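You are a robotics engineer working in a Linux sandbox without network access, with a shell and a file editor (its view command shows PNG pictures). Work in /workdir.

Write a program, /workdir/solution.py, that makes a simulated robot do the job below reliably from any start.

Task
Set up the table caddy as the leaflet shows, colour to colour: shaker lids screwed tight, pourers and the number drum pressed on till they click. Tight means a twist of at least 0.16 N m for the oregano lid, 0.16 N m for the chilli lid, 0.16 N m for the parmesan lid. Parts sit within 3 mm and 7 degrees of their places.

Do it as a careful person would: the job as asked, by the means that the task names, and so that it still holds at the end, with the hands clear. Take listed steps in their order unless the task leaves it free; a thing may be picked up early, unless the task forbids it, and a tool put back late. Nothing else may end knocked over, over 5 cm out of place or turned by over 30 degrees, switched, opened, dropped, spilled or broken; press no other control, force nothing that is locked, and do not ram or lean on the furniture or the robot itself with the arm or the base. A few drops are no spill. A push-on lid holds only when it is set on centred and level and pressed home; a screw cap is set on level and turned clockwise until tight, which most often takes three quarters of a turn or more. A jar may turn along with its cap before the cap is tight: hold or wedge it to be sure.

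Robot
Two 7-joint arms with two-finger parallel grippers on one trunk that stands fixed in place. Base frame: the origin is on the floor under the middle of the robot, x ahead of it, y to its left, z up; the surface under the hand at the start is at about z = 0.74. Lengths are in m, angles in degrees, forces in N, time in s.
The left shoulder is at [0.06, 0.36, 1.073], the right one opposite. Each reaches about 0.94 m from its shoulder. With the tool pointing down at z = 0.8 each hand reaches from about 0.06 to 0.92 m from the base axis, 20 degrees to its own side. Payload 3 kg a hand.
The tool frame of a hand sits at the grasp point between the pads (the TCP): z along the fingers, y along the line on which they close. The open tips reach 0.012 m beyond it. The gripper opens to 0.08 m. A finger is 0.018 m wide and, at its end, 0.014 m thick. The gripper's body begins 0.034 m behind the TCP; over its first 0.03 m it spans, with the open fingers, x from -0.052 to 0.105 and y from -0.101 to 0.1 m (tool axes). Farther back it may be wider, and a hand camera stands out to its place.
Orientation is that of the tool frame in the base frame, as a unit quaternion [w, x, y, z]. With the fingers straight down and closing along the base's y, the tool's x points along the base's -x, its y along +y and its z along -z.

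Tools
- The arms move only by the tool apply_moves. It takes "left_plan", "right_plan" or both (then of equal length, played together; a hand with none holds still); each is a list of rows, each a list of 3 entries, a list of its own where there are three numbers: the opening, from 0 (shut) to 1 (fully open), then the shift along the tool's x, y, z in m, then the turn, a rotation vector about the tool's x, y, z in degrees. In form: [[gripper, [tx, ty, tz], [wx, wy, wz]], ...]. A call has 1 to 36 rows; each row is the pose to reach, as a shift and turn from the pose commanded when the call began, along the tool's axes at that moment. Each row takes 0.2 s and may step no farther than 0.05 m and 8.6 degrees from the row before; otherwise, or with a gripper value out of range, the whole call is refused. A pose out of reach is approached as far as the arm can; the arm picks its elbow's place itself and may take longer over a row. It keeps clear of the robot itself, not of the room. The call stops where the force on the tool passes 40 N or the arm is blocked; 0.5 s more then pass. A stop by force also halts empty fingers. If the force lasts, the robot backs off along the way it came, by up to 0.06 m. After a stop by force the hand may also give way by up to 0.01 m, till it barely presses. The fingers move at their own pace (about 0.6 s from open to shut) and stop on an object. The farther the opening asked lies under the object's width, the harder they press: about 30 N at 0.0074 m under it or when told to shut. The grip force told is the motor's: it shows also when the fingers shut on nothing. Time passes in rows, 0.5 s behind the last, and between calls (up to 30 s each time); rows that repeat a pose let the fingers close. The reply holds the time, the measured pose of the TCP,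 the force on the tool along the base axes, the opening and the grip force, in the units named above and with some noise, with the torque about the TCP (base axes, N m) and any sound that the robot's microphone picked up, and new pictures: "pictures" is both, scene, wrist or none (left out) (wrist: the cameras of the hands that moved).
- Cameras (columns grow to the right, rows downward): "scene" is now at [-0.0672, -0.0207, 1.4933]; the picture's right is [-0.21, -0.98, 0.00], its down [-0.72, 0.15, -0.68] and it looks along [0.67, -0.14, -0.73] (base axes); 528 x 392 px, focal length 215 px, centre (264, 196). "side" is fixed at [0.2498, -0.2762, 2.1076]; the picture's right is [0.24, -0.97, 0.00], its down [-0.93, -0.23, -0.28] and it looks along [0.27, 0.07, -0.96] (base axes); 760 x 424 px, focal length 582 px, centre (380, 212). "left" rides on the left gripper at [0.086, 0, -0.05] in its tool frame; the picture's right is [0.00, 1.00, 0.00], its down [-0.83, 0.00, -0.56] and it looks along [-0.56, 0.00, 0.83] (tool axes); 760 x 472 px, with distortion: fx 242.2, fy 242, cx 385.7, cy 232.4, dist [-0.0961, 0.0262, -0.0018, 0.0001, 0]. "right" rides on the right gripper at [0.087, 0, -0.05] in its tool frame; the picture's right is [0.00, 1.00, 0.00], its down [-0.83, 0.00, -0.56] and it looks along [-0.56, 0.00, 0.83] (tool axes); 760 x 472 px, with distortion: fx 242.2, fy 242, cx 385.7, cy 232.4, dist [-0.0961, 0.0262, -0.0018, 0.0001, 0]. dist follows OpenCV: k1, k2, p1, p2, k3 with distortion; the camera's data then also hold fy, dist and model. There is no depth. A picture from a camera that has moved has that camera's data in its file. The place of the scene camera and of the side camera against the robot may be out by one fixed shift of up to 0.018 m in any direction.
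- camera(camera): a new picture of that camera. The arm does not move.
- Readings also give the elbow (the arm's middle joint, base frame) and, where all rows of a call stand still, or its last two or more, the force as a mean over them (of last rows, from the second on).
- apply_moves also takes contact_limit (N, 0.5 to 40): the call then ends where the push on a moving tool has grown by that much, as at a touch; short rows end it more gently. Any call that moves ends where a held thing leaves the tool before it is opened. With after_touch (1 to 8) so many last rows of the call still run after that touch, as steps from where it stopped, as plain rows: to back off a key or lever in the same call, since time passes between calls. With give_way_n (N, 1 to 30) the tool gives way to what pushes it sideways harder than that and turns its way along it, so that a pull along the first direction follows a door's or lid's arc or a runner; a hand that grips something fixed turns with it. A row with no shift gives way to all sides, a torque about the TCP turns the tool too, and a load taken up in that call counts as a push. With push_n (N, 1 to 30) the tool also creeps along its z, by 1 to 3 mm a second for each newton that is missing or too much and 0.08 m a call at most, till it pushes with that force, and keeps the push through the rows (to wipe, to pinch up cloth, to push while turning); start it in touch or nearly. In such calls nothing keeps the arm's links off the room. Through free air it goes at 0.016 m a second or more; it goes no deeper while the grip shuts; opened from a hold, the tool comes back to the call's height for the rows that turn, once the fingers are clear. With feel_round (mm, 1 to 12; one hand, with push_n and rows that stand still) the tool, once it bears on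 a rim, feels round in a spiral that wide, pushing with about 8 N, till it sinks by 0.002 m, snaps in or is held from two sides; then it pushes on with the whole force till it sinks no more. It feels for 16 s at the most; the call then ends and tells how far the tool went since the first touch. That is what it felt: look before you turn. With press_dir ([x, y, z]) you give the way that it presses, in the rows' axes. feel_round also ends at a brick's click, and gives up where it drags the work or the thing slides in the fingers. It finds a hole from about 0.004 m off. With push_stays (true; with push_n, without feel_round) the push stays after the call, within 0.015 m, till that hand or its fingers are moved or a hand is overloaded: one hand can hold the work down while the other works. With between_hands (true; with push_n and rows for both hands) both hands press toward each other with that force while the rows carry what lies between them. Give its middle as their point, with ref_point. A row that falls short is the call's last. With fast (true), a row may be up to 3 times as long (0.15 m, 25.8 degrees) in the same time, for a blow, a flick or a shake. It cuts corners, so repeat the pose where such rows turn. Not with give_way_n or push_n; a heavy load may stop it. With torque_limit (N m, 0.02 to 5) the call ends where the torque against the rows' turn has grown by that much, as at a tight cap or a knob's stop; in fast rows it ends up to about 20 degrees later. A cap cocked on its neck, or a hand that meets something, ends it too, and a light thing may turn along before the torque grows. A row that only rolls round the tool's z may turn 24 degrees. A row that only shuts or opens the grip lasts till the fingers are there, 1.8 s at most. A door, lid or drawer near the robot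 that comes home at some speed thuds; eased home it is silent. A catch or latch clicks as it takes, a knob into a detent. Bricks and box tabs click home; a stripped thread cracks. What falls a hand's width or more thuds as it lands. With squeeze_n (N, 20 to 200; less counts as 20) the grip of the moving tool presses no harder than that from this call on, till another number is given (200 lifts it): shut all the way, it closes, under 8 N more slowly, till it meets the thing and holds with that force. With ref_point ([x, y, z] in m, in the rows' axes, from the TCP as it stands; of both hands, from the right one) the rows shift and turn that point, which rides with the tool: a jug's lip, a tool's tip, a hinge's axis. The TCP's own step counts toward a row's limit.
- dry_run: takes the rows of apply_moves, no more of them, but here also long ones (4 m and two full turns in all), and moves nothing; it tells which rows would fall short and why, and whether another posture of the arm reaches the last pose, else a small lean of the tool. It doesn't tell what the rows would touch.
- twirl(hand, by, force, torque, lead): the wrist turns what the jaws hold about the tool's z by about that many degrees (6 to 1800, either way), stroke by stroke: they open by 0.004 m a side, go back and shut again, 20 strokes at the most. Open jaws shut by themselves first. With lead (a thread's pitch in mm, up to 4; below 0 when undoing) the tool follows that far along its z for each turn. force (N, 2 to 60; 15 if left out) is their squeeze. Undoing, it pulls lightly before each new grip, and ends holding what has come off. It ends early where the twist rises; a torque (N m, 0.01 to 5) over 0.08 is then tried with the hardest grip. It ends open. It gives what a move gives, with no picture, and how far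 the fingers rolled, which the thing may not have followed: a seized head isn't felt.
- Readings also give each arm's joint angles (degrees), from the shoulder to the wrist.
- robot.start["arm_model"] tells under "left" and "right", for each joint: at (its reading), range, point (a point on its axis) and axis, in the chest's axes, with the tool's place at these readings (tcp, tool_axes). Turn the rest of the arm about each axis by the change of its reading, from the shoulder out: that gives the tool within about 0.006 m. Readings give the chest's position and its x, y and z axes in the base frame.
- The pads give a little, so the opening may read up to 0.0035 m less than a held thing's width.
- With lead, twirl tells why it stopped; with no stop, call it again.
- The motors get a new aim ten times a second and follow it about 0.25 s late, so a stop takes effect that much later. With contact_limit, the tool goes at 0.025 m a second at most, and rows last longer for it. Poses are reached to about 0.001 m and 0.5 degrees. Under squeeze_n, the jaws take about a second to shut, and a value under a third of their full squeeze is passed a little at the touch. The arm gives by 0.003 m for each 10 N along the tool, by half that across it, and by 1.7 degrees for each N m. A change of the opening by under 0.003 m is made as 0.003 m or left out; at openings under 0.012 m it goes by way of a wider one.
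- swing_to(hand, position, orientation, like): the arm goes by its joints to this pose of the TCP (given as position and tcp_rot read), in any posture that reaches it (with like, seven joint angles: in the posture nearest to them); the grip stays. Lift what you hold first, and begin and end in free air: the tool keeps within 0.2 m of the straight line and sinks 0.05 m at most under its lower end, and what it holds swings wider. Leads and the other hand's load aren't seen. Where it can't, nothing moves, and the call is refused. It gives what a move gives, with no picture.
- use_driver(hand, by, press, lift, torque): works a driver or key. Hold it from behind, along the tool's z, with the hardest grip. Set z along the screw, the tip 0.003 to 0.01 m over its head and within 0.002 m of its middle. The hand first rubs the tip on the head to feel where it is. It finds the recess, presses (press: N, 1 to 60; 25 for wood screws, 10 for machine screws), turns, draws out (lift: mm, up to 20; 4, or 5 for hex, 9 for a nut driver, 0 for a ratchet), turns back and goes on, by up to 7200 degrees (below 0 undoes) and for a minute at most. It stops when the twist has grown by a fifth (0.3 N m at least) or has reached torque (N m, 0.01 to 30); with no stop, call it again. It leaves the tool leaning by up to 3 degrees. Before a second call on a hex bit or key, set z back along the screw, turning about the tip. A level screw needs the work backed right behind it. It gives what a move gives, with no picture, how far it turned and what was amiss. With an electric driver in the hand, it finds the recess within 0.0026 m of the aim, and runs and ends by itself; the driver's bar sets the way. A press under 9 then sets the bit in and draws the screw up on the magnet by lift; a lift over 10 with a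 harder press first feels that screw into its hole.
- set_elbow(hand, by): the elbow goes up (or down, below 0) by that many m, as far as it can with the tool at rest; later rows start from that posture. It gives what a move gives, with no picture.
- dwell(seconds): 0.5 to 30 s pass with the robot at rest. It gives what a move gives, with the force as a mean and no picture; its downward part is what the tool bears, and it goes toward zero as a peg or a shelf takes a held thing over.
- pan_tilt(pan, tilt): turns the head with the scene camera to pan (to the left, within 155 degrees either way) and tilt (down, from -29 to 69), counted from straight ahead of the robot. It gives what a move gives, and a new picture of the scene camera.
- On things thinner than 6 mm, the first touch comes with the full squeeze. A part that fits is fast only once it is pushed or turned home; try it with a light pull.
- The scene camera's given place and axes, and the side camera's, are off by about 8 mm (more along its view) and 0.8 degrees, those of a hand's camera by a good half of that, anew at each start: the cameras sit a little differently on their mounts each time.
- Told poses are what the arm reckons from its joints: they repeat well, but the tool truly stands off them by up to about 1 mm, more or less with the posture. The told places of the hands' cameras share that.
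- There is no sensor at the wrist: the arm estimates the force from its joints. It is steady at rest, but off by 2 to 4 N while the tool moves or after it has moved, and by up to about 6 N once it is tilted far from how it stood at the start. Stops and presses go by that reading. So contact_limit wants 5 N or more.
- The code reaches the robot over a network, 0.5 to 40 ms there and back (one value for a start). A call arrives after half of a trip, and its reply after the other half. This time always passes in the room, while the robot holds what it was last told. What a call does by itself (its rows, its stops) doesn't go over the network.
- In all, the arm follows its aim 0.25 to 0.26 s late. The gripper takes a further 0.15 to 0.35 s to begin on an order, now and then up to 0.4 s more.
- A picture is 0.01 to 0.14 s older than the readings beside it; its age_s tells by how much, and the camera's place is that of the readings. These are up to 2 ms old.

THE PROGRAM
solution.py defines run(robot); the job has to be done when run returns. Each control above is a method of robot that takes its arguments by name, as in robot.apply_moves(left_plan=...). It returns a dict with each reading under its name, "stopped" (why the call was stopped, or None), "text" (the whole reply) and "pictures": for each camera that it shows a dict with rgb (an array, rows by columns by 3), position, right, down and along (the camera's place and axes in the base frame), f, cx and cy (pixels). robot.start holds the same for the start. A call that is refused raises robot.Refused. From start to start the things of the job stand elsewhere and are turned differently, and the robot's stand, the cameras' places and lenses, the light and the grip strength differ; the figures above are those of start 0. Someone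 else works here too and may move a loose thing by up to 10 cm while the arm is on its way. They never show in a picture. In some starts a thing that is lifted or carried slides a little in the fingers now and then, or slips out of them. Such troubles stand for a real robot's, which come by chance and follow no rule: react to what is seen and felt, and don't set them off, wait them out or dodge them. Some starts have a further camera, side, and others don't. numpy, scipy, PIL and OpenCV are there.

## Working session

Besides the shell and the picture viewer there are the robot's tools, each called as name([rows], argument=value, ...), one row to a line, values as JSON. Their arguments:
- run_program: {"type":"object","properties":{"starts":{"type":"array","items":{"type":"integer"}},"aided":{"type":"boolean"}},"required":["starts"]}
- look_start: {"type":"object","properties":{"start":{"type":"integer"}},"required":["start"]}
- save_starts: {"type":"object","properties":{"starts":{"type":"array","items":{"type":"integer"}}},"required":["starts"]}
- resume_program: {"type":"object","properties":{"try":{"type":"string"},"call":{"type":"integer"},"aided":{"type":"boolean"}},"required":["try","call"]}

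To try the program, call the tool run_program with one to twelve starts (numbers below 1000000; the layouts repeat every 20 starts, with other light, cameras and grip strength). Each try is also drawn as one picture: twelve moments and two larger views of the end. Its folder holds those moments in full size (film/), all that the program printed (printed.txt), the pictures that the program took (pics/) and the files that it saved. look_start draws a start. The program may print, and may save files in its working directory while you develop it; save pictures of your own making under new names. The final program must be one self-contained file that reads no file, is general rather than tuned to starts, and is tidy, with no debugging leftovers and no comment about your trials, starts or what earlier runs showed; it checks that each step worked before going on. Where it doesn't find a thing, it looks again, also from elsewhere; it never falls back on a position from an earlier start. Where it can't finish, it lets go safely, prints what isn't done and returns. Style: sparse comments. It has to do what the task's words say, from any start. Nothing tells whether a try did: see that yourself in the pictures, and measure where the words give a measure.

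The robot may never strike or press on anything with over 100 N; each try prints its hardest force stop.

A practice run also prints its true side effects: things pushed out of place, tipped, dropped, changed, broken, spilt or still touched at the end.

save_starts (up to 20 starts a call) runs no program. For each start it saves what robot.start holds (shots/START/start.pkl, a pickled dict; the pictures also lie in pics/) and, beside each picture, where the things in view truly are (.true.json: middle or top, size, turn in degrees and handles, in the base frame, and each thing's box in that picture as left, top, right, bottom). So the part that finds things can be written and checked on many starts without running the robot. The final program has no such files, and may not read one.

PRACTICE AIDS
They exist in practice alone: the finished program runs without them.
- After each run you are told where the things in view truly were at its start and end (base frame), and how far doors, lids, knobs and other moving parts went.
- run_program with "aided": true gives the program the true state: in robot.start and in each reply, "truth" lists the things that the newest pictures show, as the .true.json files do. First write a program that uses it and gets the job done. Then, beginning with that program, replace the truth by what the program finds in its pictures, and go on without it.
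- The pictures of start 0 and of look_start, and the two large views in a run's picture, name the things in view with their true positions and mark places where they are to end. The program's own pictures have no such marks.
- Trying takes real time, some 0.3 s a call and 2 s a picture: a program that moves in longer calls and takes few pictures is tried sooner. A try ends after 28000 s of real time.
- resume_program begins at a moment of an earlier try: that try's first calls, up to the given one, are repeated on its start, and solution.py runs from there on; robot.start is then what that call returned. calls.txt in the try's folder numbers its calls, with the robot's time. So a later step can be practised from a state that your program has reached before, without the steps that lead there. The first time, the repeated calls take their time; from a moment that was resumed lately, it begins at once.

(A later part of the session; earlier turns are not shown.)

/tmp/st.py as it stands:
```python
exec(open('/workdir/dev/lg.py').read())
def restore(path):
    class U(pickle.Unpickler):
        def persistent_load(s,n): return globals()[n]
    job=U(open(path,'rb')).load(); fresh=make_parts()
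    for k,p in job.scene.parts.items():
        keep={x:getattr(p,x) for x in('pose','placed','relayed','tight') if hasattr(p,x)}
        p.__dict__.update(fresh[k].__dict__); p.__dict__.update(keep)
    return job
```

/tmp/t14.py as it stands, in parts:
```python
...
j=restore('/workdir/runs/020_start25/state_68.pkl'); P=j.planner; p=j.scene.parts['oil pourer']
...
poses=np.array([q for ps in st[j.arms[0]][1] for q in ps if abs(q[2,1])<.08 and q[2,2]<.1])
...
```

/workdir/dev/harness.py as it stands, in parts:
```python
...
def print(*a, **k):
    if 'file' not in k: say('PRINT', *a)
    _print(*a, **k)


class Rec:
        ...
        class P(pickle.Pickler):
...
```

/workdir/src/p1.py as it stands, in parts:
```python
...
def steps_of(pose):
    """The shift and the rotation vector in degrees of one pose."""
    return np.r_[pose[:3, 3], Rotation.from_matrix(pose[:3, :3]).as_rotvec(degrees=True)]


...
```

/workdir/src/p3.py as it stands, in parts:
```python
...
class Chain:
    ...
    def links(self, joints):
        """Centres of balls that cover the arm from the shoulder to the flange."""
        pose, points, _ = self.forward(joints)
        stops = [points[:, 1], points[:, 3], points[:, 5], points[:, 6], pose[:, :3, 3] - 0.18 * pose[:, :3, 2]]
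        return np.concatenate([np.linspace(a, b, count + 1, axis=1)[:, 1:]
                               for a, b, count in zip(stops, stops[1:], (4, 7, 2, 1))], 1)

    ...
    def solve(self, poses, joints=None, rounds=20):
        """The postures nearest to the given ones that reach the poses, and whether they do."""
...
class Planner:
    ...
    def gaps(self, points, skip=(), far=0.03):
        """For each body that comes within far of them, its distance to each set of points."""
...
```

```bash
cd /workdir && cat >> /tmp/t14.py <<'EOF'
print('++++')
for arm in j.arms:
    q,ok=arm.chain.solve(poses[:4]); links=arm.chain.links(q)
    print(arm.side,{b.name:v-.06 for b,v in P.gaps(links,[],.12).items()})
    print(links[2,-5:])
print(steps_of(j.scene.leaflet.pose)); T={t['name']:t for t in L('020_start25')['log'][5][3]['truth']}; 
print([k['truth'].get('leaflet') for k in L('020_start25')['looks']][-1])
import json
for f in glob.glob('/workdir/shots/25/pics/*.true.json')+glob.glob('/workdir/shots/5/pics/*.true.json'):
    d=json.load(open(f)); d=d if isinstance(d,list) else d.get('things',d)
    print([x for x in d if 'leaflet' in str(x)])
print(pickle.load(open('/workdir/dev/leaflets.pkl','rb')))
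EOF
python3 /tmp/t14.py | sed -n '/++++/,$p' | cut -c1-900
```

```text
++++
right {'table caddy': array([0.04 , 0.049, 0.055, 0.051], dtype=float32), 'napkin bundle': array([0.06, 0.06, 0.06, 0.06], dtype=float32), 'oregano lid': array([0.06, 0.06, 0.06, 0.06], dtype=float32), 'parmesan lid': array([0.06, 0.06, 0.06, 0.06], dtype=float32), 'oil cruet': array([0.026, 0.031, 0.036, 0.026], dtype=float32), 'vinegar cruet': array([0.06, 0.06, 0.06, 0.06], dtype=float32), 'oregano shaker': array([0.026, 0.02 , 0.017, 0.028], dtype=float32), 'chilli shaker': array([ 0.009, -0.002, -0.01 ,  0.003], dtype=float32), 'parmesan shaker': array([0.06, 0.06, 0.06, 0.06], dtype=float32), 'oil pourer': array([0.012, 0.018, 0.025, 0.024], dtype=float32), 'vinegar pourer': array([0.06, 0.06, 0.06, 0.06], dtype=float32), 'number post': array([0.06, 0.06, 0.06, 0.06], dtype=float32), 'number drum': array([0.06, 0.06, 0.06, 0.06], dtype=float32), 'toothpick dispenser': array([0.06, 
[[0.559 0.063 0.994]
 [0.601 0.098 0.981]
 [0.616 0.107 0.914]
 [0.631 0.116 0.847]
 [0.654 0.141 0.92 ]]
left {'table caddy': array([0.059, 0.058, 0.055, 0.051], dtype=float32), 'oil cruet': array([0.055, 0.046, 0.036, 0.026], dtype=float32), 'oregano shaker': array([-0.   ,  0.007,  0.017,  0.028], dtype=float32), 'chilli shaker': array([-0.035, -0.023, -0.01 ,  0.004], dtype=float32), 'parmesan shaker': array([0.06, 0.06, 0.06, 0.06], dtype=float32), 'oil pourer': array([0.014, 0.021, 0.025, 0.024], dtype=float32), 'number post': array([0.06, 0.06, 0.06, 0.06], dtype=float32), 'number drum': array([0.06, 0.06, 0.06, 0.06], dtype=float32)}
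[[0.541 0.169 1.009]
 [0.578 0.153 0.97 ]
 [0.605 0.134 0.908]
 [0.631 0.116 0.847]
 [0.654 0.141 0.92 ]]
[  0.918  -0.183   0.74   -0.     -0.    -92.031]
{'name': 'leaflet', 'centre': [0.915, -0.187, 0.873], 'size': [0.42, 0.193, 0.265], 'yaw': -92.0, 'tilt': 0, 'foot_top_z': [0.74, 1.005], 'n': 529}
[]
[]
[]
[]
[]
[]
[]
[]
{0: (array([[ 0.096,  0.995,  0.   ,  0.931],
       [-0.995,  0.096,  0.   , -0.027],
       [ 0.   ,  0.   ,  1.   ,  0.74 ],
       [ 0.   ,  0.   ,  0.   ,  1.   ]]), array([[[ 1.08 , -0.26 ]],

       [[ 1.015,  0.395]],

       [[ 0.925,  0.485]],

       [[ 0.58 ,  0.49 ]],

       [[ 0.39 ,  0.49 ]],

       [[ 0.37 ,  0.485]],

       [[ 0.365,  0.48 ]],

       [[ 0.36 ,  0.405]],

       [[ 0.355, -0.02 ]],

       [[ 0.355, -0.54 ]],

       [[ 0.36 , -0.66 ]],

       [[ 0.365, -0.685]],

       [[ 0.38 , -0.755]],

       [[ 0.385, -0.775]],

       [[ 0.395, -0.785]],

       [[ 0.98 , -0.8  ]],

       [[ 1.035, -0.8  ]],

       [[ 1.075, -0.57 ]],

       [[ 1.08 , -0.47 ]]], dtype=float32)), 1: (array([[-0.112,  0.994,  0.   ,  0.961],
       [-0.994, -0.112,  0.   , -0.147],
       [ 0.   ,  0.   ,  1.   ,  0.74 ],
       [ 0.   ,  0.   ,  0.   ,  1.   ]]), array([[[ 1.145,  0.34 ]],

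       [[ 1.135,  0.415]],

       [[ 1.13 ,  0.435]],

       [[ 1.125,  0.45 ]],

       [[ 1.02 ,  0.565]],

       [[ 0.98 ,  0.58 ]],

       [[ 0.82 ,  0.585]],

       [[ 0.48 ,  0.585]],

       [[ 0.42 ,  0.575]],

       [[ 0.415,  0.555]],

       [[ 0.41 ,  0.53 ]],

       [[ 0.405,  0.415]],

       [[ 0.405,  0.13 ]],

       [[ 0.41 , -0.665]],

       [[ 0.415, -0.675]],

       [[ 0.42 , -0.68 ]],

       [[ 0.44 , -0.685]],

       [[ 0.645, -0.69 ]],

       [[ 0.89 , -0.69 ]],

       [[ 1.05 , -0.685]],

       [[ 1.055, -0.68 ]],

       [[ 1.1  , -0.6  ]],

       [[ 1.145,  0.075]]], dtype=float32)), 2: (array([[-0.045,  0.999,  0.   ,  0.945],
       [-0.999, -0.045,  0.   , -0.064],
       [ 0.   ,  0.   ,  1.   ,  0.74 ],
       [ 0.   ,  0.   ,  0.   ,  1.   ]]), array([[[ 1.08 ,  0.31 ]],

       [[ 1.075,  0.41 ]],

       [[ 1.05 ,  0.57 ]],

       [[ 1.035,  0.575]],

       [[ 0.52 ,  0.575]],

       [[ 0.49 ,  0.57 ]],

       [[ 0.475,  0.565]],

       [[ 0.455,  0.545]],

       [[ 0.44 ,  0.525]],

       [[ 0.435,  0.515]],

       [[ 0.345, -0.06 ]],

       [[ 0.34 , -0.185]],

       [[ 0.34 , -0.39 ]],

       [[ 0.345, -0.59 ]],

       [[ 0.35 , -0.625]],

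       [[ 0.39 , -0.68 ]],

       [[ 0.395, -0.685]],

       [[ 0.405, -0.69 ]],

       [[ 0.69 , -0.69 ]],

       [[ 0.86 , -0.685]],

       [[ 1.005, -0.675]],

       [[ 1.065, -0.56 ]],

       [[ 1.075, -0.54 ]],

       [[ 1.08 ,  0.155]]], dtype=float32)), 3: (array([[ 0.123,  0.992,  0.   ,  1.043],
       [-0.992,  0.123,  0.   , -0.112],
       [ 0.   ,  0.   ,  1.   ,  0.74 ],
       [ 0.   ,  0.   ,  0.   ,  1.   ]]), array([[[ 1.145,  0.515]],

       [[ 0.935,  0.585]],

       [[ 0.465,  0.585]],

       [[ 0.46 ,  0.58 ]],

       [[ 0.455,  0.57 ]],

       [[ 0.45 , -0.13 ]],

       [[ 0.45 , -0.66 ]],

       [[ 0.455, -0.675]],

       [[ 0.46 , -0.68 ]],

       [[ 0.955, -0.68 ]],

       [[ 0.98 , -0.675]],

       [[ 1.   , -0.67 ]],

       [[ 1.145, -0.53 ]]], dtype=float32)), 4: (array([[ 0.139,  0.99 ,  0.   ,  0.85 ],
       [-0.99 ,  0.139,  0.   , -0.075],
       [ 0.   ,  0.   ,  1.   ,  0.74 ],
       [ 0.   ,  0.   ,  0.   ,  1.   ]]), array([[[ 0.99 , -0.5  ]],

       [[ 0.975,  0.4  ]],

       [[ 0.95 ,  0.525]],

       [[ 0.945,  0.53 ]],

       [[ 0.895,  0.535]],

       [[ 0.68 ,  0.54 ]],

       [[ 0.485,  0.54 ]],

       [[ 0.365,  0.535]],

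       [[ 0.36 ,  0.53 ]],

       [[ 0.355,  0.52 ]],

       [[ 0.35 ,  0.485]],

       [[ 0.345,  0.445]],

       [[ 0.345, -0.13 ]],

       [[ 0.365, -0.585]],

       [[ 0.37 , -0.645]],

       [[ 0.375, -0.68 ]],

       [[ 0.38 , -0.695]],

       [[ 0.41 , -0.73 ]],

       [[ 0.42 , -0.735]],

       [[ 0.43 , -0.74 ]],

       [[ 0.455, -0.745]],

       [[ 0.59 , -0.745]],

       [[ 0.78 , -0.74 ]],

       [[ 0.915, -0.735]],

       [[ 0.975, -0.73 ]],

       [[ 0.98 , -0.725]],

       [[ 0.99 , -0.525]]], dtype=float32)), 5: (array([[-0.045,  0.999,  0.   ,  0.92 ],
       [-0.999, -0.045,  0.   , -0.184],
       [ 0.   ,  0.   ,  1.   ,  0.74 ],
       [ 0.   ,  0.   ,  0.   ,  1.   ]]), array([[[ 1.1  ,  0.35 ]],

       [[ 1.085,  0.535]],

       [[ 1.08 ,  0.54 ]],

       [[ 1.055,  0.545]],

       [[ 0.895,  0.55 ]],

       [[ 0.575,  0.55 ]],

       [[ 0.415,  0.54 ]],

       [[ 0.41 ,  0.535]],

       [[ 0.405,  0.53 ]],

       [[ 0.4  ,  0.515]],

       [[ 0.395,  0.48 ]],

       [[ 0.36 ,  0.14 ]],

       [[ 0.36 , -0.72 ]],

       [[ 0.365, -0.73 ]],

       [[ 0.375, -0.735]],

       [[ 0.955, -0.735]],

       [[ 0.96 , -0.73 ]],

       [[ 0.99 , -0.67 ]],

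       [[ 1.1  , -0.015]]], dtype=float32)), 6: (array([[-0.087,  0.996,  0.   ,  0.878],
       [-0.996, -0.087,  0.   ,  0.019],
       [ 0.   ,  0.   ,  1.   ,  0.74 ],
       [ 0.   ,  0.   ,  0.   ,  1.   ]]), array([[[ 1.045, -0.395]],

       [[ 1.03 ,  0.52 ]],

       [[ 1.015,  0.525]],

       [[ 0.96 ,  0.535]],

       [[ 0.655,  0.55 ]],

       [[ 0.435,  0.55 ]],

       [[ 0.425,  0.545]],

       [[ 0.42 ,  0.54 ]],

       [[ 0.415,  0.535]],

       [[ 0.385,  0.505]],

       [[ 0.375,  0.485]],

       [[ 0.37 ,  0.46 ]],

       [[ 0.315, -0.045]],

       [[ 0.305, -0.22 ]],

       [[ 0.305, -0.245]],

       [[ 0.31 , -0.685]],

       [[ 0.315, -0.735]],

       [[ 0.32 , -0.74 ]],

       [[ 0.49 , -0.745]],

       [[ 0.725, -0.745]],

       [[ 0.815, -0.74 ]],

       [[ 0.96 , -0.73 ]],

       [[ 1.01 , -0.71 ]],

       [[ 1.015, -0.705]],

       [[ 1.03 , -0.68 ]],

       [[ 1.035, -0.67 ]],

       [[ 1.045, -0.555]]], dtype=float32)), 7: (array([[-0.036,  0.999,  0.   ,  0.981],
       [-0.999, -0.036,  0.   , -0.013],
       [ 0.   ,  0.   ,  1.   ,  0.74 ],
       [ 0.   ,  0.   ,  0.   ,  1.   ]]), array([[[ 1.13 ,  0.405]],

       [[ 1.125,  0.5  ]],

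       [[ 1.12 ,  0.53 ]],

       [[ 1.11 ,  0.58 ]],

       [[ 1.105,  0.6  ]],

       [[ 1.1  ,  0.605]],

       [[ 0.955,  0.625]],

       [[ 0.735,  0.635]],

       [[ 0.44 ,  0.635]],

       [[ 0.41 ,  0.63 ]],

       [[ 0.405,  0.625]],

       [[ 0.4  ,  0.61 ]],

       [[ 0.4  ,  0.25 ]],

       [[ 0.41 , -0.555]],

       [[ 0.415, -0.575]],

       [[ 0.42 , -0.585]],

       [[ 0.43 , -0.595]],

       [[ 0.45 , -0.615]],

       [[ 0.455, -0.62 ]],

       [[ 0.49 , -0.625]],

       [[ 0.55 , -0.625]],

       [[ 1.015, -0.62 ]],

       [[ 1.075, -0.6  ]],

       [[ 1.13 ,  0.185]]], dtype=float32)), 8: (array([[ 0.122,  0.993,  0.   ,  0.881],
       [-0.993,  0.122,  0.   , -0.049],
       [ 0.   ,  0.   ,  1.   ,  0.74 ],
       [ 0.   ,  0.   ,  0.   ,  1.   ]]), array([[[ 1.04 , -0.5  ]],

       [[ 1.035,  0.39 ]],

       [[ 1.025,  0.57 ]],

       [[ 1.015,  0.575]],

       [[ 0.76 ,  0.58 ]],

       [[ 0.59 ,  0.58 ]],

       [[ 0.505,  0.575]],

       [[ 0.445,  0.57 ]],

       [[ 0.44 ,  0.565]],

       [[ 0.435,  0.555]],

       [[ 0.43 ,  0.53 ]],

       [[ 0.365,  0.195]],

       [[ 0.355,  0.115]],

       [[ 0.35 ,  0.055]],

       [[ 0.35 , -0.035]],

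       [[ 0.355, -0.55 ]],

       [[ 0.365, -0.62 ]],

       [[ 0.37 , -0.65 ]],

       [[ 0.375, -0.66 ]],

       [[ 0.385, -0.675]],

       [[ 0.39 , -0.68 ]],

       [[ 0.4  , -0.685]],

       [[ 0.425, -0.69 ]],

       [[ 0.92 , -0.69 ]],

       [[ 1.015, -0.685]],

       [[ 1.03 , -0.68 ]],

       [[ 1.04 , -0.555]]], dtype=float32)), 9: (array([[ 0.051,  0.999,  0.   ,  0.989],
       [-0.999,  0.051,  0.   ,  0.012],
       [ 0.   ,  0.   ,  1.   ,  0.74 ],
       [ 0.   ,  0.   ,  0.   ,  1.   ]]), array([[[ 1.145, -0.335]],

       [[ 1.115,  0.44 ]],

       [[ 1.   ,  0.675]],

       [[ 0.99 ,  0.68 ]],

       [[ 0.81 ,  0.69 ]],

       [[ 0.715,  0.695]],

       [[ 0.64 ,  0.695]],

       [[ 0.565,  0.69 ]],

       [[ 0.53 ,  0.685]],

       [[ 0.495,  0.68 ]],

       [[ 0.48 ,  0.665]],

       [[ 0.475,  0.66 ]],

       [[ 0.44 ,  0.625]],

       [[ 0.42 ,  0.6  ]],

       [[ 0.415,  0.59 ]],

       [[ 0.405,  0.555]],

       [[ 0.4  ,  0.51 ]],

       [[ 0.4  ,  0.205]],

       [[ 0.405, -0.155]],

       [[ 0.435, -0.585]],

       [[ 0.44 , -0.59 ]],

       [[ 0.625, -0.595]],

       [[ 0.83 , -0.595]],

       [[ 0.935, -0.59 ]],

       [[ 1.125, -0.58 ]],

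       [[ 1.135, -0.575]],

       [[ 1.145, -0.565]]], dtype=float32)), 10: (array([[-0.119,  0.993,  0.   ,  0.958],
       [-0.993, -0.119,  0.   ,  0.034],
       [ 0.   ,  0.   ,  1.   ,  0.74 ],
       [ 0.   ,  0.   ,  0.   ,  1.   ]]), array([[[ 1.09 , -0.385]],

       [[ 1.085,  0.42 ]],

       [[ 1.08 ,  0.46 ]],

       [[ 1.055,  0.645]],

       [[ 1.05 ,  0.65 ]],

       [[ 1.   ,  0.675]],

       [[ 0.99 ,  0.68 ]],

       [[ 0.95 ,  0.69 ]],

       [[ 0.895,  0.695]],

       [[ 0.43 ,  0.695]],

       [[ 0.4  ,  0.65 ]],

       [[ 0.385,  0.625]],

       [[ 0.38 ,  0.615]],

       [[ 0.36 ,  0.565]],

       [[ 0.35 ,  0.455]],

       [[ 0.35 , -0.13 ]],

       [[ 0.36 , -0.53 ]],

       [[ 0.365, -0.565]],

       [[ 0.37 , -0.59 ]],

       [[ 0.375, -0.595]],

       [[ 0.92 , -0.595]],

       [[ 0.99 , -0.59 ]],

       [[ 1.   , -0.58 ]],

       [[ 1.08 , -0.48 ]],

       [[ 1.085, -0.47 ]],

       [[ 1.09 , -0.405]]], dtype=float32)), 11: (array([[ 0.073,  0.997,  0.   ,  1.041],
       [-0.997,  0.073,  0.   , -0.016],
       [ 0.   ,  0.   ,  1.   ,  0.74 ],
       [ 0.   ,  0.   ,  0.   ,  1.   ]]), array([[[ 1.145,  0.59 ]],

       [[ 0.855,  0.665]],

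       [[ 0.825,  0.67 ]],

       [[ 0.665,  0.68 ]],

       [[ 0.515,  0.68 ]],

       [[ 0.465,  0.675]],

       [[ 0.46 ,  0.67 ]],

       [[ 0.455,  0.56 ]],

       [[ 0.455,  0.085]],

       [[ 0.46 , -0.455]],

       [[ 0.465, -0.585]],

       [[ 0.47 , -0.59 ]],

       [[ 0.885, -0.59 ]],

       [[ 0.985, -0.585]],

       [[ 0.995, -0.58 ]],

       [[ 1.145, -0.49 ]]], dtype=float32)), 12: (array([[ 0.07 ,  0.998,  0.   ,  0.872],
       [-0.998,  0.07 ,  0.   , -0.002],
       [ 0.   ,  0.   ,  1.   ,  0.741],
       [ 0.   ,  0.   ,  0.   ,  1.   ]]), array([[[ 1.035,  0.48 ]],

       [[ 1.03 ,  0.535]],

       [[ 1.025,  0.545]],

       [[ 0.955,  0.66 ]],

       [[ 0.945,  0.665]],

       [[ 0.85 ,  0.685]],

       [[ 0.795,  0.69 ]],

       [[ 0.695,  0.695]],

       [[ 0.375,  0.695]],

       [[ 0.37 ,  0.69 ]],

       [[ 0.35 ,  0.66 ]],

       [[ 0.345,  0.645]],

       [[ 0.34 ,  0.62 ]],

       [[ 0.335,  0.57 ]],

       [[ 0.335,  0.025]],

       [[ 0.34 , -0.45 ]],

       [[ 0.345, -0.51 ]],

       [[ 0.35 , -0.55 ]],

       [[ 0.355, -0.58 ]],

       [[ 0.36 , -0.585]],

       [[ 0.425, -0.59 ]],

       [[ 0.88 , -0.59 ]],

       [[ 0.965, -0.585]],

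       [[ 0.97 , -0.58 ]],

       [[ 0.99 , -0.47 ]],

       [[ 1.035,  0.185]]], dtype=float32)), 13: (array([[-0.017,  1.   ,  0.   ,  0.895],
       [-1.   , -0.017,  0.   , -0.038],
       [ 0.   ,  0.   ,  1.   ,  0.74 ],
       [ 0.   ,  0.   ,  0.   ,  1.   ]]), array([[[ 1.04 ,  0.39 ]],

       [[ 1.035,  0.475]],

       [[ 1.03 ,  0.505]],

       [[ 1.025,  0.515]],

       [[ 0.895,  0.625]],

       [[ 0.83 ,  0.63 ]],

       [[ 0.71 ,  0.635]],

       [[ 0.405,  0.635]],

       [[ 0.395,  0.625]],

       [[ 0.39 ,  0.61 ]],

       [[ 0.33 ,  0.095]],

       [[ 0.33 , -0.455]],

       [[ 0.335, -0.53 ]],

       [[ 0.34 , -0.565]],

       [[ 0.345, -0.59 ]],

       [[ 0.35 , -0.61 ]],

       [[ 0.355, -0.615]],

       [[ 0.39 , -0.65 ]],

       [[ 0.41 , -0.655]],

       [[ 0.51 , -0.655]],

       [[ 0.76 , -0.65 ]],

       [[ 0.99 , -0.645]],

       [[ 1.02 , -0.64 ]],

       [[ 1.025, -0.635]],

       [[ 1.03 , -0.62 ]],

       [[ 1.04 ,  0.34 ]]], dtype=float32)), 14: (array([[ 0.144,  0.99 ,  0.   ,  0.945],
       [-0.99 ,  0.144,  0.   , -0.162],
       [ 0.   ,  0.   ,  1.   ,  0.74 ],
       [ 0.   ,  0.   ,  0.   ,  1.   ]]), array([[[ 1.09 , -0.55 ]],

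       [[ 1.085,  0.34 ]],

       [[ 1.08 ,  0.35 ]],

       [[ 1.07 ,  0.36 ]],

       [[ 1.065,  0.365]],

       [[ 0.945,  0.475]],

       [[ 0.93 ,  0.48 ]],

       [[ 0.42 ,  0.48 ]],

       [[ 0.375,  0.47 ]],

       [[ 0.37 ,  0.46 ]],

       [[ 0.365,  0.39 ]],

       [[ 0.355,  0.125]],

       [[ 0.355, -0.745]],

       [[ 0.36 , -0.8  ]],

       [[ 1.015, -0.8  ]],

       [[ 1.045, -0.795]],

       [[ 1.06 , -0.79 ]],

       [[ 1.085, -0.655]],

       [[ 1.09 , -0.585]]], dtype=float32)), 15: (array([[-0.062,  0.998,  0.   ,  0.97 ],
       [-0.998, -0.062,  0.   , -0.055],
       [ 0.   ,  0.   ,  1.   ,  0.74 ],
       [ 0.   ,  0.   ,  0.   ,  1.   ]]), array([[[ 1.1  ,  0.315]],

       [[ 1.09 ,  0.42 ]],

       [[ 1.085,  0.46 ]],

       [[ 1.04 ,  0.575]],

       [[ 0.985,  0.58 ]],

       [[ 0.74 ,  0.59 ]],

       [[ 0.53 ,  0.59 ]],

       [[ 0.44 ,  0.58 ]],

       [[ 0.435,  0.57 ]],

       [[ 0.365,  0.225]],

       [[ 0.36 ,  0.155]],

       [[ 0.36 , -0.675]],

       [[ 0.365, -0.685]],

       [[ 0.37 , -0.69 ]],

       [[ 0.38 , -0.69 ]],

       [[ 0.955, -0.68 ]],

       [[ 0.965, -0.675]],

       [[ 0.97 , -0.67 ]],

       [[ 1.09 , -0.535]],

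       [[ 1.1  ,  0.31 ]]], dtype=float32)), 16: (array([[ 0.075,  0.997,  0.   ,  1.021],
       [-0.997,  0.075,  0.   ,  0.028],
       [ 0.   ,  0.   ,  1.   ,  0.74 ],
       [ 0.   ,  0.   ,  0.   ,  1.   ]]), array([[[ 1.145,  0.4  ]],

       [[ 1.125,  0.45 ]],

       [[ 1.035,  0.59 ]],

       [[ 0.54 ,  0.59 ]],

       [[ 0.47 ,  0.575]],

       [[ 0.465,  0.57 ]],

       [[ 0.46 ,  0.56 ]],

       [[ 0.455,  0.43 ]],

       [[ 0.45 , -0.04 ]],

       [[ 0.45 , -0.38 ]],

       [[ 0.455, -0.665]],

       [[ 0.46 , -0.68 ]],

       [[ 0.47 , -0.685]],

       [[ 0.925, -0.685]],

       [[ 1.145, -0.585]]], dtype=float32)), 17: (array([[ 0.105,  0.995,  0.   ,  0.902],
       [-0.995,  0.105,  0.   , -0.108],
       [ 0.   ,  0.   ,  1.   ,  0.74 ],
       [ 0.   ,  0.   ,  0.   ,  1.   ]]), array([[[ 1.05 ,  0.125]],

       [[ 1.045,  0.41 ]],

       [[ 1.005,  0.585]],

       [[ 0.985,  0.635]],

       [[ 0.98 ,  0.64 ]],

       [[ 0.92 ,  0.645]],

       [[ 0.64 ,  0.65 ]],

       [[ 0.6  ,  0.65 ]],

       [[ 0.495,  0.645]],

       [[ 0.485,  0.64 ]],

       [[ 0.48 ,  0.635]],

       [[ 0.45 ,  0.605]],

       [[ 0.44 ,  0.595]],

       [[ 0.42 ,  0.575]],

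       [[ 0.4  ,  0.55 ]],

       [[ 0.385,  0.525]],

       [[ 0.38 ,  0.515]],

       [[ 0.375,  0.48 ]],

       [[ 0.37 ,  0.39 ]],

       [[ 0.37 , -0.04 ]],

       [[ 0.38 , -0.55 ]],

       [[ 0.39 , -0.62 ]],

       [[ 0.395, -0.63 ]],

       [[ 0.41 , -0.635]],

       [[ 0.435, -0.64 ]],

       [[ 0.655, -0.64 ]],

       [[ 0.98 , -0.635]],

       [[ 1.015, -0.63 ]],

       [[ 1.02 , -0.625]],

       [[ 1.05 ,  0.075]]], dtype=float32)), 18: (array([[-0.016,  1.   ,  0.   ,  0.949],
       [-1.   , -0.016,  0.   , -0.128],
       [ 0.   ,  0.   ,  1.   ,  0.74 ],
       [ 0.   ,  0.   ,  0.   ,  1.   ]]), array([[[ 1.095,  0.21 ]],

       [[ 1.09 ,  0.4  ]],

       [[ 1.075,  0.45 ]],

       [[ 1.07 ,  0.455]],

       [[ 1.065,  0.46 ]],

       [[ 1.055,  0.465]],

       [[ 0.86 ,  0.535]],

       [[ 0.635,  0.54 ]],

       [[ 0.38 ,  0.54 ]],

       [[ 0.37 ,  0.535]],

       [[ 0.365,  0.53 ]],

       [[ 0.36 ,  0.505]],

       [[ 0.355,  0.31 ]],

       [[ 0.355, -0.115]],

       [[ 0.385, -0.545]],

       [[ 0.395, -0.66 ]],

       [[ 0.4  , -0.695]],

       [[ 0.405, -0.71 ]],

       [[ 0.415, -0.72 ]],

       [[ 0.42 , -0.725]],

       [[ 0.425, -0.73 ]],

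       [[ 0.505, -0.74 ]],

       [[ 1.01 , -0.74 ]],

       [[ 1.075, -0.58 ]],

       [[ 1.095,  0.055]]], dtype=float32)), 19: (array([[-0.035,  0.999,  0.   ,  0.843],
       [-0.999, -0.035,  0.   , -0.028],
       [ 0.   ,  0.   ,  1.   ,  0.741],
       [ 0.   ,  0.   ,  0.   ,  1.   ]]), array([[[ 0.985,  0.41 ]],

       [[ 0.97 ,  0.62 ]],

       [[ 0.965,  0.625]],

       [[ 0.65 ,  0.63 ]],

       [[ 0.43 ,  0.63 ]],

       [[ 0.42 ,  0.625]],

       [[ 0.41 ,  0.615]],

       [[ 0.405,  0.595]],

       [[ 0.395,  0.485]],

       [[ 0.395, -0.13 ]],

       [[ 0.41 , -0.535]],

       [[ 0.415, -0.58 ]],

       [[ 0.42 , -0.615]],

       [[ 0.425, -0.625]],

       [[ 0.435, -0.635]],

       [[ 0.45 , -0.64 ]],

       [[ 0.895, -0.64 ]],

       [[ 0.975, -0.635]],

       [[ 0.985, -0.625]]], dtype=float32))}
```

```bash
cd /workdir; wc -l src/*.py; cat src/p1*.py
```

```text
  352 src/p1.py
  295 src/p2.py
  458 src/p3.py
  572 src/p4.py
 1677 total
"""Sets up the table caddy in the leaflet's order, guided by the wrist cameras."""
from collections import namedtuple
from itertools import product

import cv2
import numpy as np
from scipy.ndimage import gaussian_filter, gaussian_filter1d, maximum_filter
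from scipy.spatial.transform import Rotation

cv2.setNumThreads(1)
RANDOM = np.random.default_rng(0)

TABLE = 0.74
DECK, WELL_FLOOR = 0.026, 0.008
RIM, RIM_WIDTH = (0, 0.0782, 0.025), 0.0116
WELLS = {
    "oil cruet": (-0.098, 0.048, 0, 0, 0.02465),
    "vinegar cruet": (0.098, 0.048, 0, 0, 0.02465),
    "napkin bundle": (0, 0.056, 0.05144, 0.01644, 0),
    "number post": (0, 0.006, 0.0103, 0.0103, 0),
    "oregano shaker": (-0.098, -0.048, 0, 0, 0.02267),
    "chilli shaker": (-0.033, -0.048, 0, 0, 0.02267),
    "parmesan shaker": (0.033, -0.048, 0, 0, 0.02267),
    "toothpick dispenser": (0.098, -0.048, 0, 0, 0.01668),
}
LIQUIDS, SPICES = ("oil", "vinegar"), ("oregano", "chilli", "parmesan")
SIDE_LEANS = (45, 55, 65, 75, 90, 110, -65, -75, -90, -110, -130)
ORDER = ["oil cruet", "vinegar cruet", "oil pourer", "vinegar pourer", "napkin bundle", "number post", "number drum",
         "chilli shaker", "parmesan shaker", "oregano shaker", "chilli lid", "parmesan lid", "oregano lid",
         "toothpick dispenser"]
COLOURS = {"oil": "yellow", "vinegar": "purple", "oregano": "green", "chilli": "red", "parmesan": "blue"}
FILLINGS = {"oregano": "olive", "chilli": "rust", "parmesan": "cream"}


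# ---------------------------------------------------------------- geometry

def frame(position=(0, 0, 0), rotation=(0, 0, 0)):
    """Poses (4 x 4) from positions and rotation vectors in degrees."""
    position, rotation = np.broadcast_arrays(np.asarray(position, float), np.asarray(rotation, float))
    pose = np.zeros(position.shape[:-1] + (4, 4))
    turns = Rotation.from_rotvec(rotation.reshape(-1, 3).copy(), degrees=True)
    pose[..., :3, :3] = turns.as_matrix().reshape(position.shape + (3,))
    pose[..., :3, 3] = position
    pose[..., 3, 3] = 1
    return pose


def up(height):
    return frame(np.multiply.outer(height, (0, 0, 1)))


def spin(degrees):
    return frame(rotation=np.multiply.outer(degrees, (0, 0, 1)))


def pitch(degrees):
    return frame(rotation=np.multiply.outer(degrees, (0, 1, 0)))


def tool(heading, lean):
    """Fingers down, then tipped forward by lean (the camera sinks) and turned to heading."""
    return spin(heading) @ pitch(180 - np.asarray(lean))


inverse = np.linalg.inv


def carry(pose, points):
    return points @ np.swapaxes(pose[..., :3, :3], -1, -2) + pose[..., None, :3, 3]


def steps_of(pose):
    """The shift and the rotation vector in degrees of one pose."""
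    return np.r_[pose[:3, 3], Rotation.from_matrix(pose[:3, :3]).as_rotvec(degrees=True)]


def unit(vectors):
    return vectors / (np.linalg.norm(vectors, axis=-1, keepdims=True) + 1e-12)


def tilt_of(pose):
    return np.degrees(np.arccos(np.clip(pose[..., 2, 2], -1, 1)))


def ramp(value, low, high):
    return np.clip((value - low) / (high - low), 0, 1)


def contour(a, b, r, spacing):
    """Points and outward normals round a circle of radius r or a rectangle of half sides a, b."""
    if r:
        angles = np.linspace(0, 2 * np.pi, max(8, round(2 * np.pi * r / spacing)), endpoint=False)
        normals = np.stack([np.cos(angles), np.sin(angles), 0 * angles], 1)
        return r * normals, normals
    points, normals = [], []
    for normal, offset, half in (((1, 0), a, b), ((0, 1), b, a), ((-1, 0), a, b), ((0, -1), b, a)):
        count = max(2, round(2 * half / spacing))
        for along in (np.arange(count) + 0.5 - count / 2) * 2 * half / count:
            points.append((normal[0] * offset - normal[1] * along, normal[1] * offset + normal[0] * along, 0))
            normals.append((*normal, 0))
    return np.array(points), np.array(normals, float)


def box_points(low, high, spacing):
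    axes = [np.linspace(a, b, 2 + int((b - a) / spacing)) for a, b in zip(low, high)]
    grid = np.stack(np.meshgrid(*axes), -1).reshape(-1, 3)
    return grid[(np.isclose(grid, low) | np.isclose(grid, high)).any(1)]


class Solid(namedtuple("Solid", "low high r a b side ends", defaults=(0, 0, 0, None, None))):
    """A cylinder (r) or a box (half sides a, b) on a body's z axis, with the tints of its faces."""

    def gap(self, points, overhang=False):
        """Distances from the solid; with overhang, the room under it counts as taken."""
        x, y = abs(points[..., 0]) - self.a, abs(points[..., 1]) - self.b
        flat = np.hypot(np.maximum(x, 0), np.maximum(y, 0)) + np.minimum(np.maximum(x, y), 0) - self.r
        tall = np.maximum(self.low - overhang - points[..., 2], points[..., 2] - self.high)
        return np.hypot(np.maximum(flat, 0), np.maximum(tall, 0)) + np.minimum(np.maximum(flat, tall), 0)

    def corners(self):
        if self.r:
            rim = contour(0, 0, self.r, self.r / 2)[0]
        else:
            rim = np.array([(x, y, 0) for x in (-self.a, self.a) for y in (-self.b, self.b)])
        return np.vstack([rim + (0, 0, self.low), rim + (0, 0, self.high)])

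    def skin(self):
        rim = contour(self.a, self.b, self.r, 0.013)[0]
        heights = np.linspace(self.low, self.high, 2 + int((self.high - self.low) / 0.013))
        return np.vstack([rim + (0, 0, z) for z in heights])

    def marks(self, spacing):
        """Sample points of the tinted faces as (tint, points, normals)."""
        rim, normals = contour(self.a, self.b, self.r, spacing)
        if self.side:
            count = max(2, round((self.high - self.low) / spacing))
            for z in self.low + (np.arange(count) + 0.5) * (self.high - self.low) / count:
                yield self.side, rim + (0, 0, z), normals
        if self.ends:
            face = np.vstack([0.85 * rim, 0.45 * rim[::2]])
            for z, way in ((self.low, -1), (self.high, 1)):
                yield self.ends, face + (0, 0, z), np.tile((0, 0, way), (len(face), 1))

    def outline(self, eye):
        """Borders of the tinted region as seen from eye, as (points, tangents, outward directions)."""
        rim, normals = contour(self.a, self.b, self.r, 0.002)
        tangents = np.cross((0, 0, 1), normals)
        facing = (unit(eye - rim - (0, 0, self.high)) * normals).sum(1)
        for z, way in ((self.low, -1), (self.high, 1)):
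            if self.ends and (eye[2] - z) * way > 0:
                shown = facing < 0
                yield rim[shown] + (0, 0, z), tangents[shown], normals[shown]
            elif self.side:
                shown = facing > 0.05
                yield rim[shown] + (0, 0, z), tangents[shown], np.tile((0, 0, way), (shown.sum(), 1))
        if not self.side:
            return
        if self.r:
            half = np.arccos(min(1, self.r / np.hypot(*eye[:2])))
            angles = np.arctan2(eye[1], eye[0]) + np.array([-half, half] if half else [])
            flanks = [(self.r * n, n) for n in np.stack([np.cos(angles), np.sin(angles), 0 * angles], 1)]
        else:
            flanks = []
            for x, y in ((1, 1), (1, -1), (-1, 1), (-1, -1)):
                sees_x, sees_y = eye[0] * x > self.a, eye[1] * y > self.b
                if sees_x != sees_y:
                    flanks.append((np.array([x * self.a, y * self.b, 0]), (0, y, 0) if sees_x else (x, 0, 0)))
        heights = np.arange(self.low + 0.001, self.high, 0.002)[:, None] * (0, 0, 1)
        for foot, normal in flanks:
            yield foot + heights, np.tile((0, 0, 1), (len(heights), 1)), np.tile(normal, (len(heights), 1))


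class Body:
    """A thing on the table. Its frame sits in the middle of its base, with z along its axis."""

    def __init__(self, name, solids, turns=0, lying=False):
        self.name, self.kind = name, name.split()[-1]
        self.solids, self.turns, self.lying = solids, turns, lying
        self.pose, self.placed, self.base = None, False, None
        self.stances = [lying]
        self.corners = np.vstack([solid.corners() for solid in solids])
        self.height = self.corners[:, 2].max()
        self.radius = np.hypot(*self.corners[:, :2].T).max()
        self.key = max(solids, key=lambda solid: (solid.side not in (None, "filled", "white"), solid.side == "white"))
        self.heart = np.array([[0, 0, (self.key.low + self.key.high) / 2]])

    def stance(self, lying):
        """The pose at rest on the table, centred on the origin."""
        if not lying:
            return up(TABLE)
        roll = spin(90) if self.key.a > self.key.b else np.eye(4)
        rest = pitch(90) @ roll @ frame(-self.heart[0])
        return up(TABLE - carry(rest, self.corners)[:, 2].min()) @ rest

    def centre(self):
        return carry(self.pose, up(self.height / 2)[:3, 3])[0]

    def gap(self, points):
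        local = carry(inverse(self.pose).astype(points.dtype), points)
        return np.min([solid.gap(local, bool(self.pose[2, 2] > 0.9)) for solid in self.solids], 0)

    def marks(self):
        spacing = max(0.007, self.radius / 8, self.height / 12)
        return [mark for solid in self.solids for mark in solid.marks(spacing)]

    def surround(self, pose):
        """Marks of the bare table just round the body."""
        corners = carry(pose, self.corners)
        angles = np.radians(np.arange(0, 360, 15))
        ways = np.stack([np.cos(angles), np.sin(angles)], 1)
        ring = cv2.convexHull((corners[:, None, :2] + 0.007 * ways).reshape(-1, 2).astype(np.float32))[:, 0]
        ring = np.vstack([ring, ring[:1]])
        run = np.r_[0, np.linalg.norm(np.diff(ring, axis=0), axis=1).cumsum()]
        stops = np.linspace(0, run[-1], 32, endpoint=False)
        points = np.stack([np.interp(stops, run, ring[:, 0]), np.interp(stops, run, ring[:, 1]), 0 * stops + TABLE], 1)
        outward = unit(np.cross(np.roll(points, -1, 0) - np.roll(points, 1, 0), (0, 0, 1)))
        normals = unit(outward * min(0.04, corners[:, 2].max() - TABLE) + (0, 0, 0.007))
        return "table", carry(inverse(pose), points), normals @ pose[:3, :3]

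    def outline(self, eye):
        for solid in self.solids:
            if solid.side == self.key.side or solid.ends:
                for piece in solid.outline(eye):
                    yield (solid.side or solid.ends, *piece)


class Caddy(Body):
    def __init__(self):
        super().__init__("table caddy", [Solid(0, DECK, a=0.135, b=0.084, side="wood")], turns=1)
        self.empty = set(WELLS)

    def marks(self):
        grid = np.stack(np.meshgrid(np.linspace(-0.129, 0.129, 13), np.linspace(-0.079, 0.079, 9), [DECK]), -1)
        grid = grid.reshape(-1, 3)
        marks = []
        for name, (x, y, a, b, r) in WELLS.items():
            grid = grid[Solid(0, 1, r, a, b).gap(grid - (x, y, 0)) > 0.002]
            colour = COLOURS.get(name.split()[0])
            if colour and len(self.empty) == len(WELLS):
                marks.append((colour, contour(0, 0, 0.009, 1)[0] + (x, y, WELL_FLOOR)))
        return [(tint, points, np.tile((0, 0, 1), (len(points), 1))) for tint, points in [("wood", grid)] + marks]

    def outline(self, eye):
        rim, normals = contour(self.key.a, self.key.b, 0, 0.004)
        far = ((eye - rim) * normals).sum(1) < 0
        yield "wood", rim[far] + (0, 0, DECK), np.cross((0, 0, 1), normals[far]), normals[far]
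        for name in sorted(self.empty):
            x, y, a, b, r = WELLS[name]
            rim, normals = contour(a, b, r, 0.003)
            yield "light", rim + (x, y, DECK), np.cross((0, 0, 1), normals), -normals


class Leaflet(Body):
    """The tent card, with its printed face toward -y."""

    def __init__(self):
        slabs = [Solid(z, z + 0.0265, a=0.21, b=0.0965 * (1 - z / 0.265), side="white")
                 for z in np.arange(10) * 0.0265]
        super().__init__("leaflet", slabs, turns=1)

    def marks(self):
        x, part = np.meshgrid(np.linspace(-0.203, 0.203, 15), (0.02, 0.1, 0.25, 0.45, 0.7, 0.97))
        points = np.stack([x, -0.0965 * (1 - part), 0.265 * part], -1).reshape(-1, 3)
        return [("white", points, np.tile((0, -0.94, 0.34), (len(points), 1)))]


def finger_pieces(opening, spacing):
    """Points on the convex pieces of both fingers."""
    pieces = []
    for low, high in ((-0.008, 0.012), (-0.021, -0.008), (-0.034, -0.021)):
        x, part, z = box_points((-0.009, 0, low), (0.009, 0.016, high), spacing).T
        inner, outer = (np.interp(z, (-0.021, -0.008, 0.012), ys) for ys in ((0.005, 0, 0), (0.026, 0.017, 0.014)))
        y = opening / 2 + inner + (outer - inner) * part / 0.016
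        pieces += [np.stack([x, y, z], 1), np.stack([x, -y, z], 1)]
    return pieces


def tip_depth(lean):
    """How far the fingertips of a leaning hand reach below the TCP."""
    return 0.012 * np.cos(np.radians(lean)) + 0.009 * abs(np.sin(np.radians(lean)))


PALM = [box_points(low, high, spacing) for low, high, spacing in (
    ((-0.019, -0.102, -0.05), (0.019, 0.1, -0.034), 0.01), ((-0.024, -0.103, -0.105), (0.024, 0.1, -0.05), 0.013))]
HAND = np.vstack(PALM + [
    box_points((-0.052, -0.017, -0.085), (-0.028, 0.017, -0.048), 0.01),
    carry(frame((0.087, 0, -0.05), (0, -34, 0)), box_points((-0.0125,) * 3, (0.0125,) * 3, 0.009)),
    np.linspace((0.02, 0, -0.08), (0.08, 0, -0.052), 10),
    box_points((-0.045, -0.045, -0.16), (0.045, 0.085, -0.115), 0.02)])


class Part(Body):
    """A body that goes onto a base: seat is its place there, and entry how far it sinks to get there."""

    def __init__(self, name, solids, width, base=None, seat=0, entry=DECK - WELL_FLOOR, **traits):
        super().__init__(name, solids, **traits)
        self.width, self.base, self.entry = width, base or "table caddy", entry
        self.relayed = self.tight = False
        self.seat = up(seat) if base else frame((*WELLS[name][:2], WELL_FLOOR))
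        self.skin = np.vstack([solid.skin() for solid in solids])
        self.grips, self.grip_costs = np.zeros((0, 4, 4)), np.zeros(0)

    def allow(self, heights, leans, offsets=(0,), best=10):
        """Adds the ways to hold it that keep the palm and the camera off it and the fingertips off the table."""
        for height, lean, offset in product(heights, leans, offsets):
            if abs(lean) < 45:
                height = max(height, tip_depth(lean) + 0.002)
            else:
                offset -= np.sign(lean) * max(0, tip_depth(90 - abs(lean)) + 0.002 - self.width / 2)
            grip = frame((offset, 0, height)) @ tool(0, lean)
            if min(solid.gap(carry(grip, HAND)).min() for solid in self.solids) > 0.003:
                self.grips = np.concatenate([self.grips, grip[None]])
                self.grip_costs = np.r_[self.grip_costs, abs(lean - best) / 30 + 10 * abs(offset)]
        return self


def make_parts():
    """The parts in the order in which they are looked for, the most distinct ones first."""
    parts = [Part("napkin bundle", [
        Solid(0, 0.036, a=0.05, b=0.015, side="white"), Solid(0.036, 0.06, a=0.05, b=0.015, side="blue"),
        Solid(0.06, 0.085, a=0.05, b=0.015, side="white", ends="white")], 0.03, turns=2)
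        .allow([0.075], range(-40, 21, 10), np.arange(-4, 5) * 0.008, best=0)]
    for fill in SPICES:
        colour = COLOURS[fill]
        parts.append(Part(fill + " lid", [Solid(0, 0.016, 0.0225, side=colour, ends=colour)], 0.045,
                          fill + " shaker", 0.069, 0.007).allow([0], (-40, -30, -20, -10, 0, 10, 18, 25)))
    for fill in LIQUIDS:
        parts.append(Part(fill + " cruet", [
            Solid(0.005, 0.0365, 0.024, side="filled"), Solid(0.0365, 0.064, 0.0243, side=COLOURS[fill]),
            Solid(0.064, 0.085, 0.024, side="filled"), Solid(0, 0.095, 0.024),
            Solid(0.095, 0.108, 0.019), Solid(0.108, 0.13, 0.011)], 0.022).allow([0.123], range(-20, 31, 10), best=15))
    for fill in SPICES:
        parts.append(Part(fill + " shaker", [
            Solid(0.005, 0.031, 0.022, side="filled"), Solid(0.031, 0.047, 0.0223, side=COLOURS[fill]),
            Solid(0.047, 0.058, 0.022, side="filled"), Solid(0.057, 0.057, 0.0194, ends=FILLINGS[fill]),
            Solid(0, 0.064, 0.022), Solid(0.064, 0.076, 0.019)], 0.044)
            .allow((0.062, 0.068), range(-40, 41, 10)))
    for fill in LIQUIDS:
        parts.append(Part(fill + " pourer", [
            Solid(0, 0.019, 0.015, side=COLOURS[fill], ends=COLOURS[fill]), Solid(0.019, 0.024, 0.009),
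            Solid(0.024, 0.052, 0.001, side="filled"), Solid(0.024, 0.052, 0.005)], 0.03,
            fill + " cruet", 0.117, 0.013, lying=True).allow([0.011], SIDE_LEANS, best=45))
    parts.append(Part("number post", [
        Solid(0, 0.13, a=0.01, b=0.01, side="wood", ends="wood"), Solid(0.13, 0.142, 0.004, side="yellow")], 0.02,
        turns=4, lying=True).allow([0.118], range(-20, 31, 10))
        .allow((0.015, 0.04, 0.065, 0.085, 0.1, 0.118), SIDE_LEANS, best=45))
    parts.append(Part("number drum", [Solid(0, 0.04, 0.021, side="white", ends="white")], 0.042,
                      "number post", 0.13, 0.012).allow([0.026], range(-30, 31, 10)))
    parts.append(Part("toothpick dispenser", [
        Solid(0, 0.05, 0.016, side="white"), Solid(0.05, 0.064, 0.013, side="filled"), Solid(0.05, 0.072, 0.016)], 0.032)
        .allow([0.054], range(-40, 41, 10)))
    return {part.name: part for part in parts}
```

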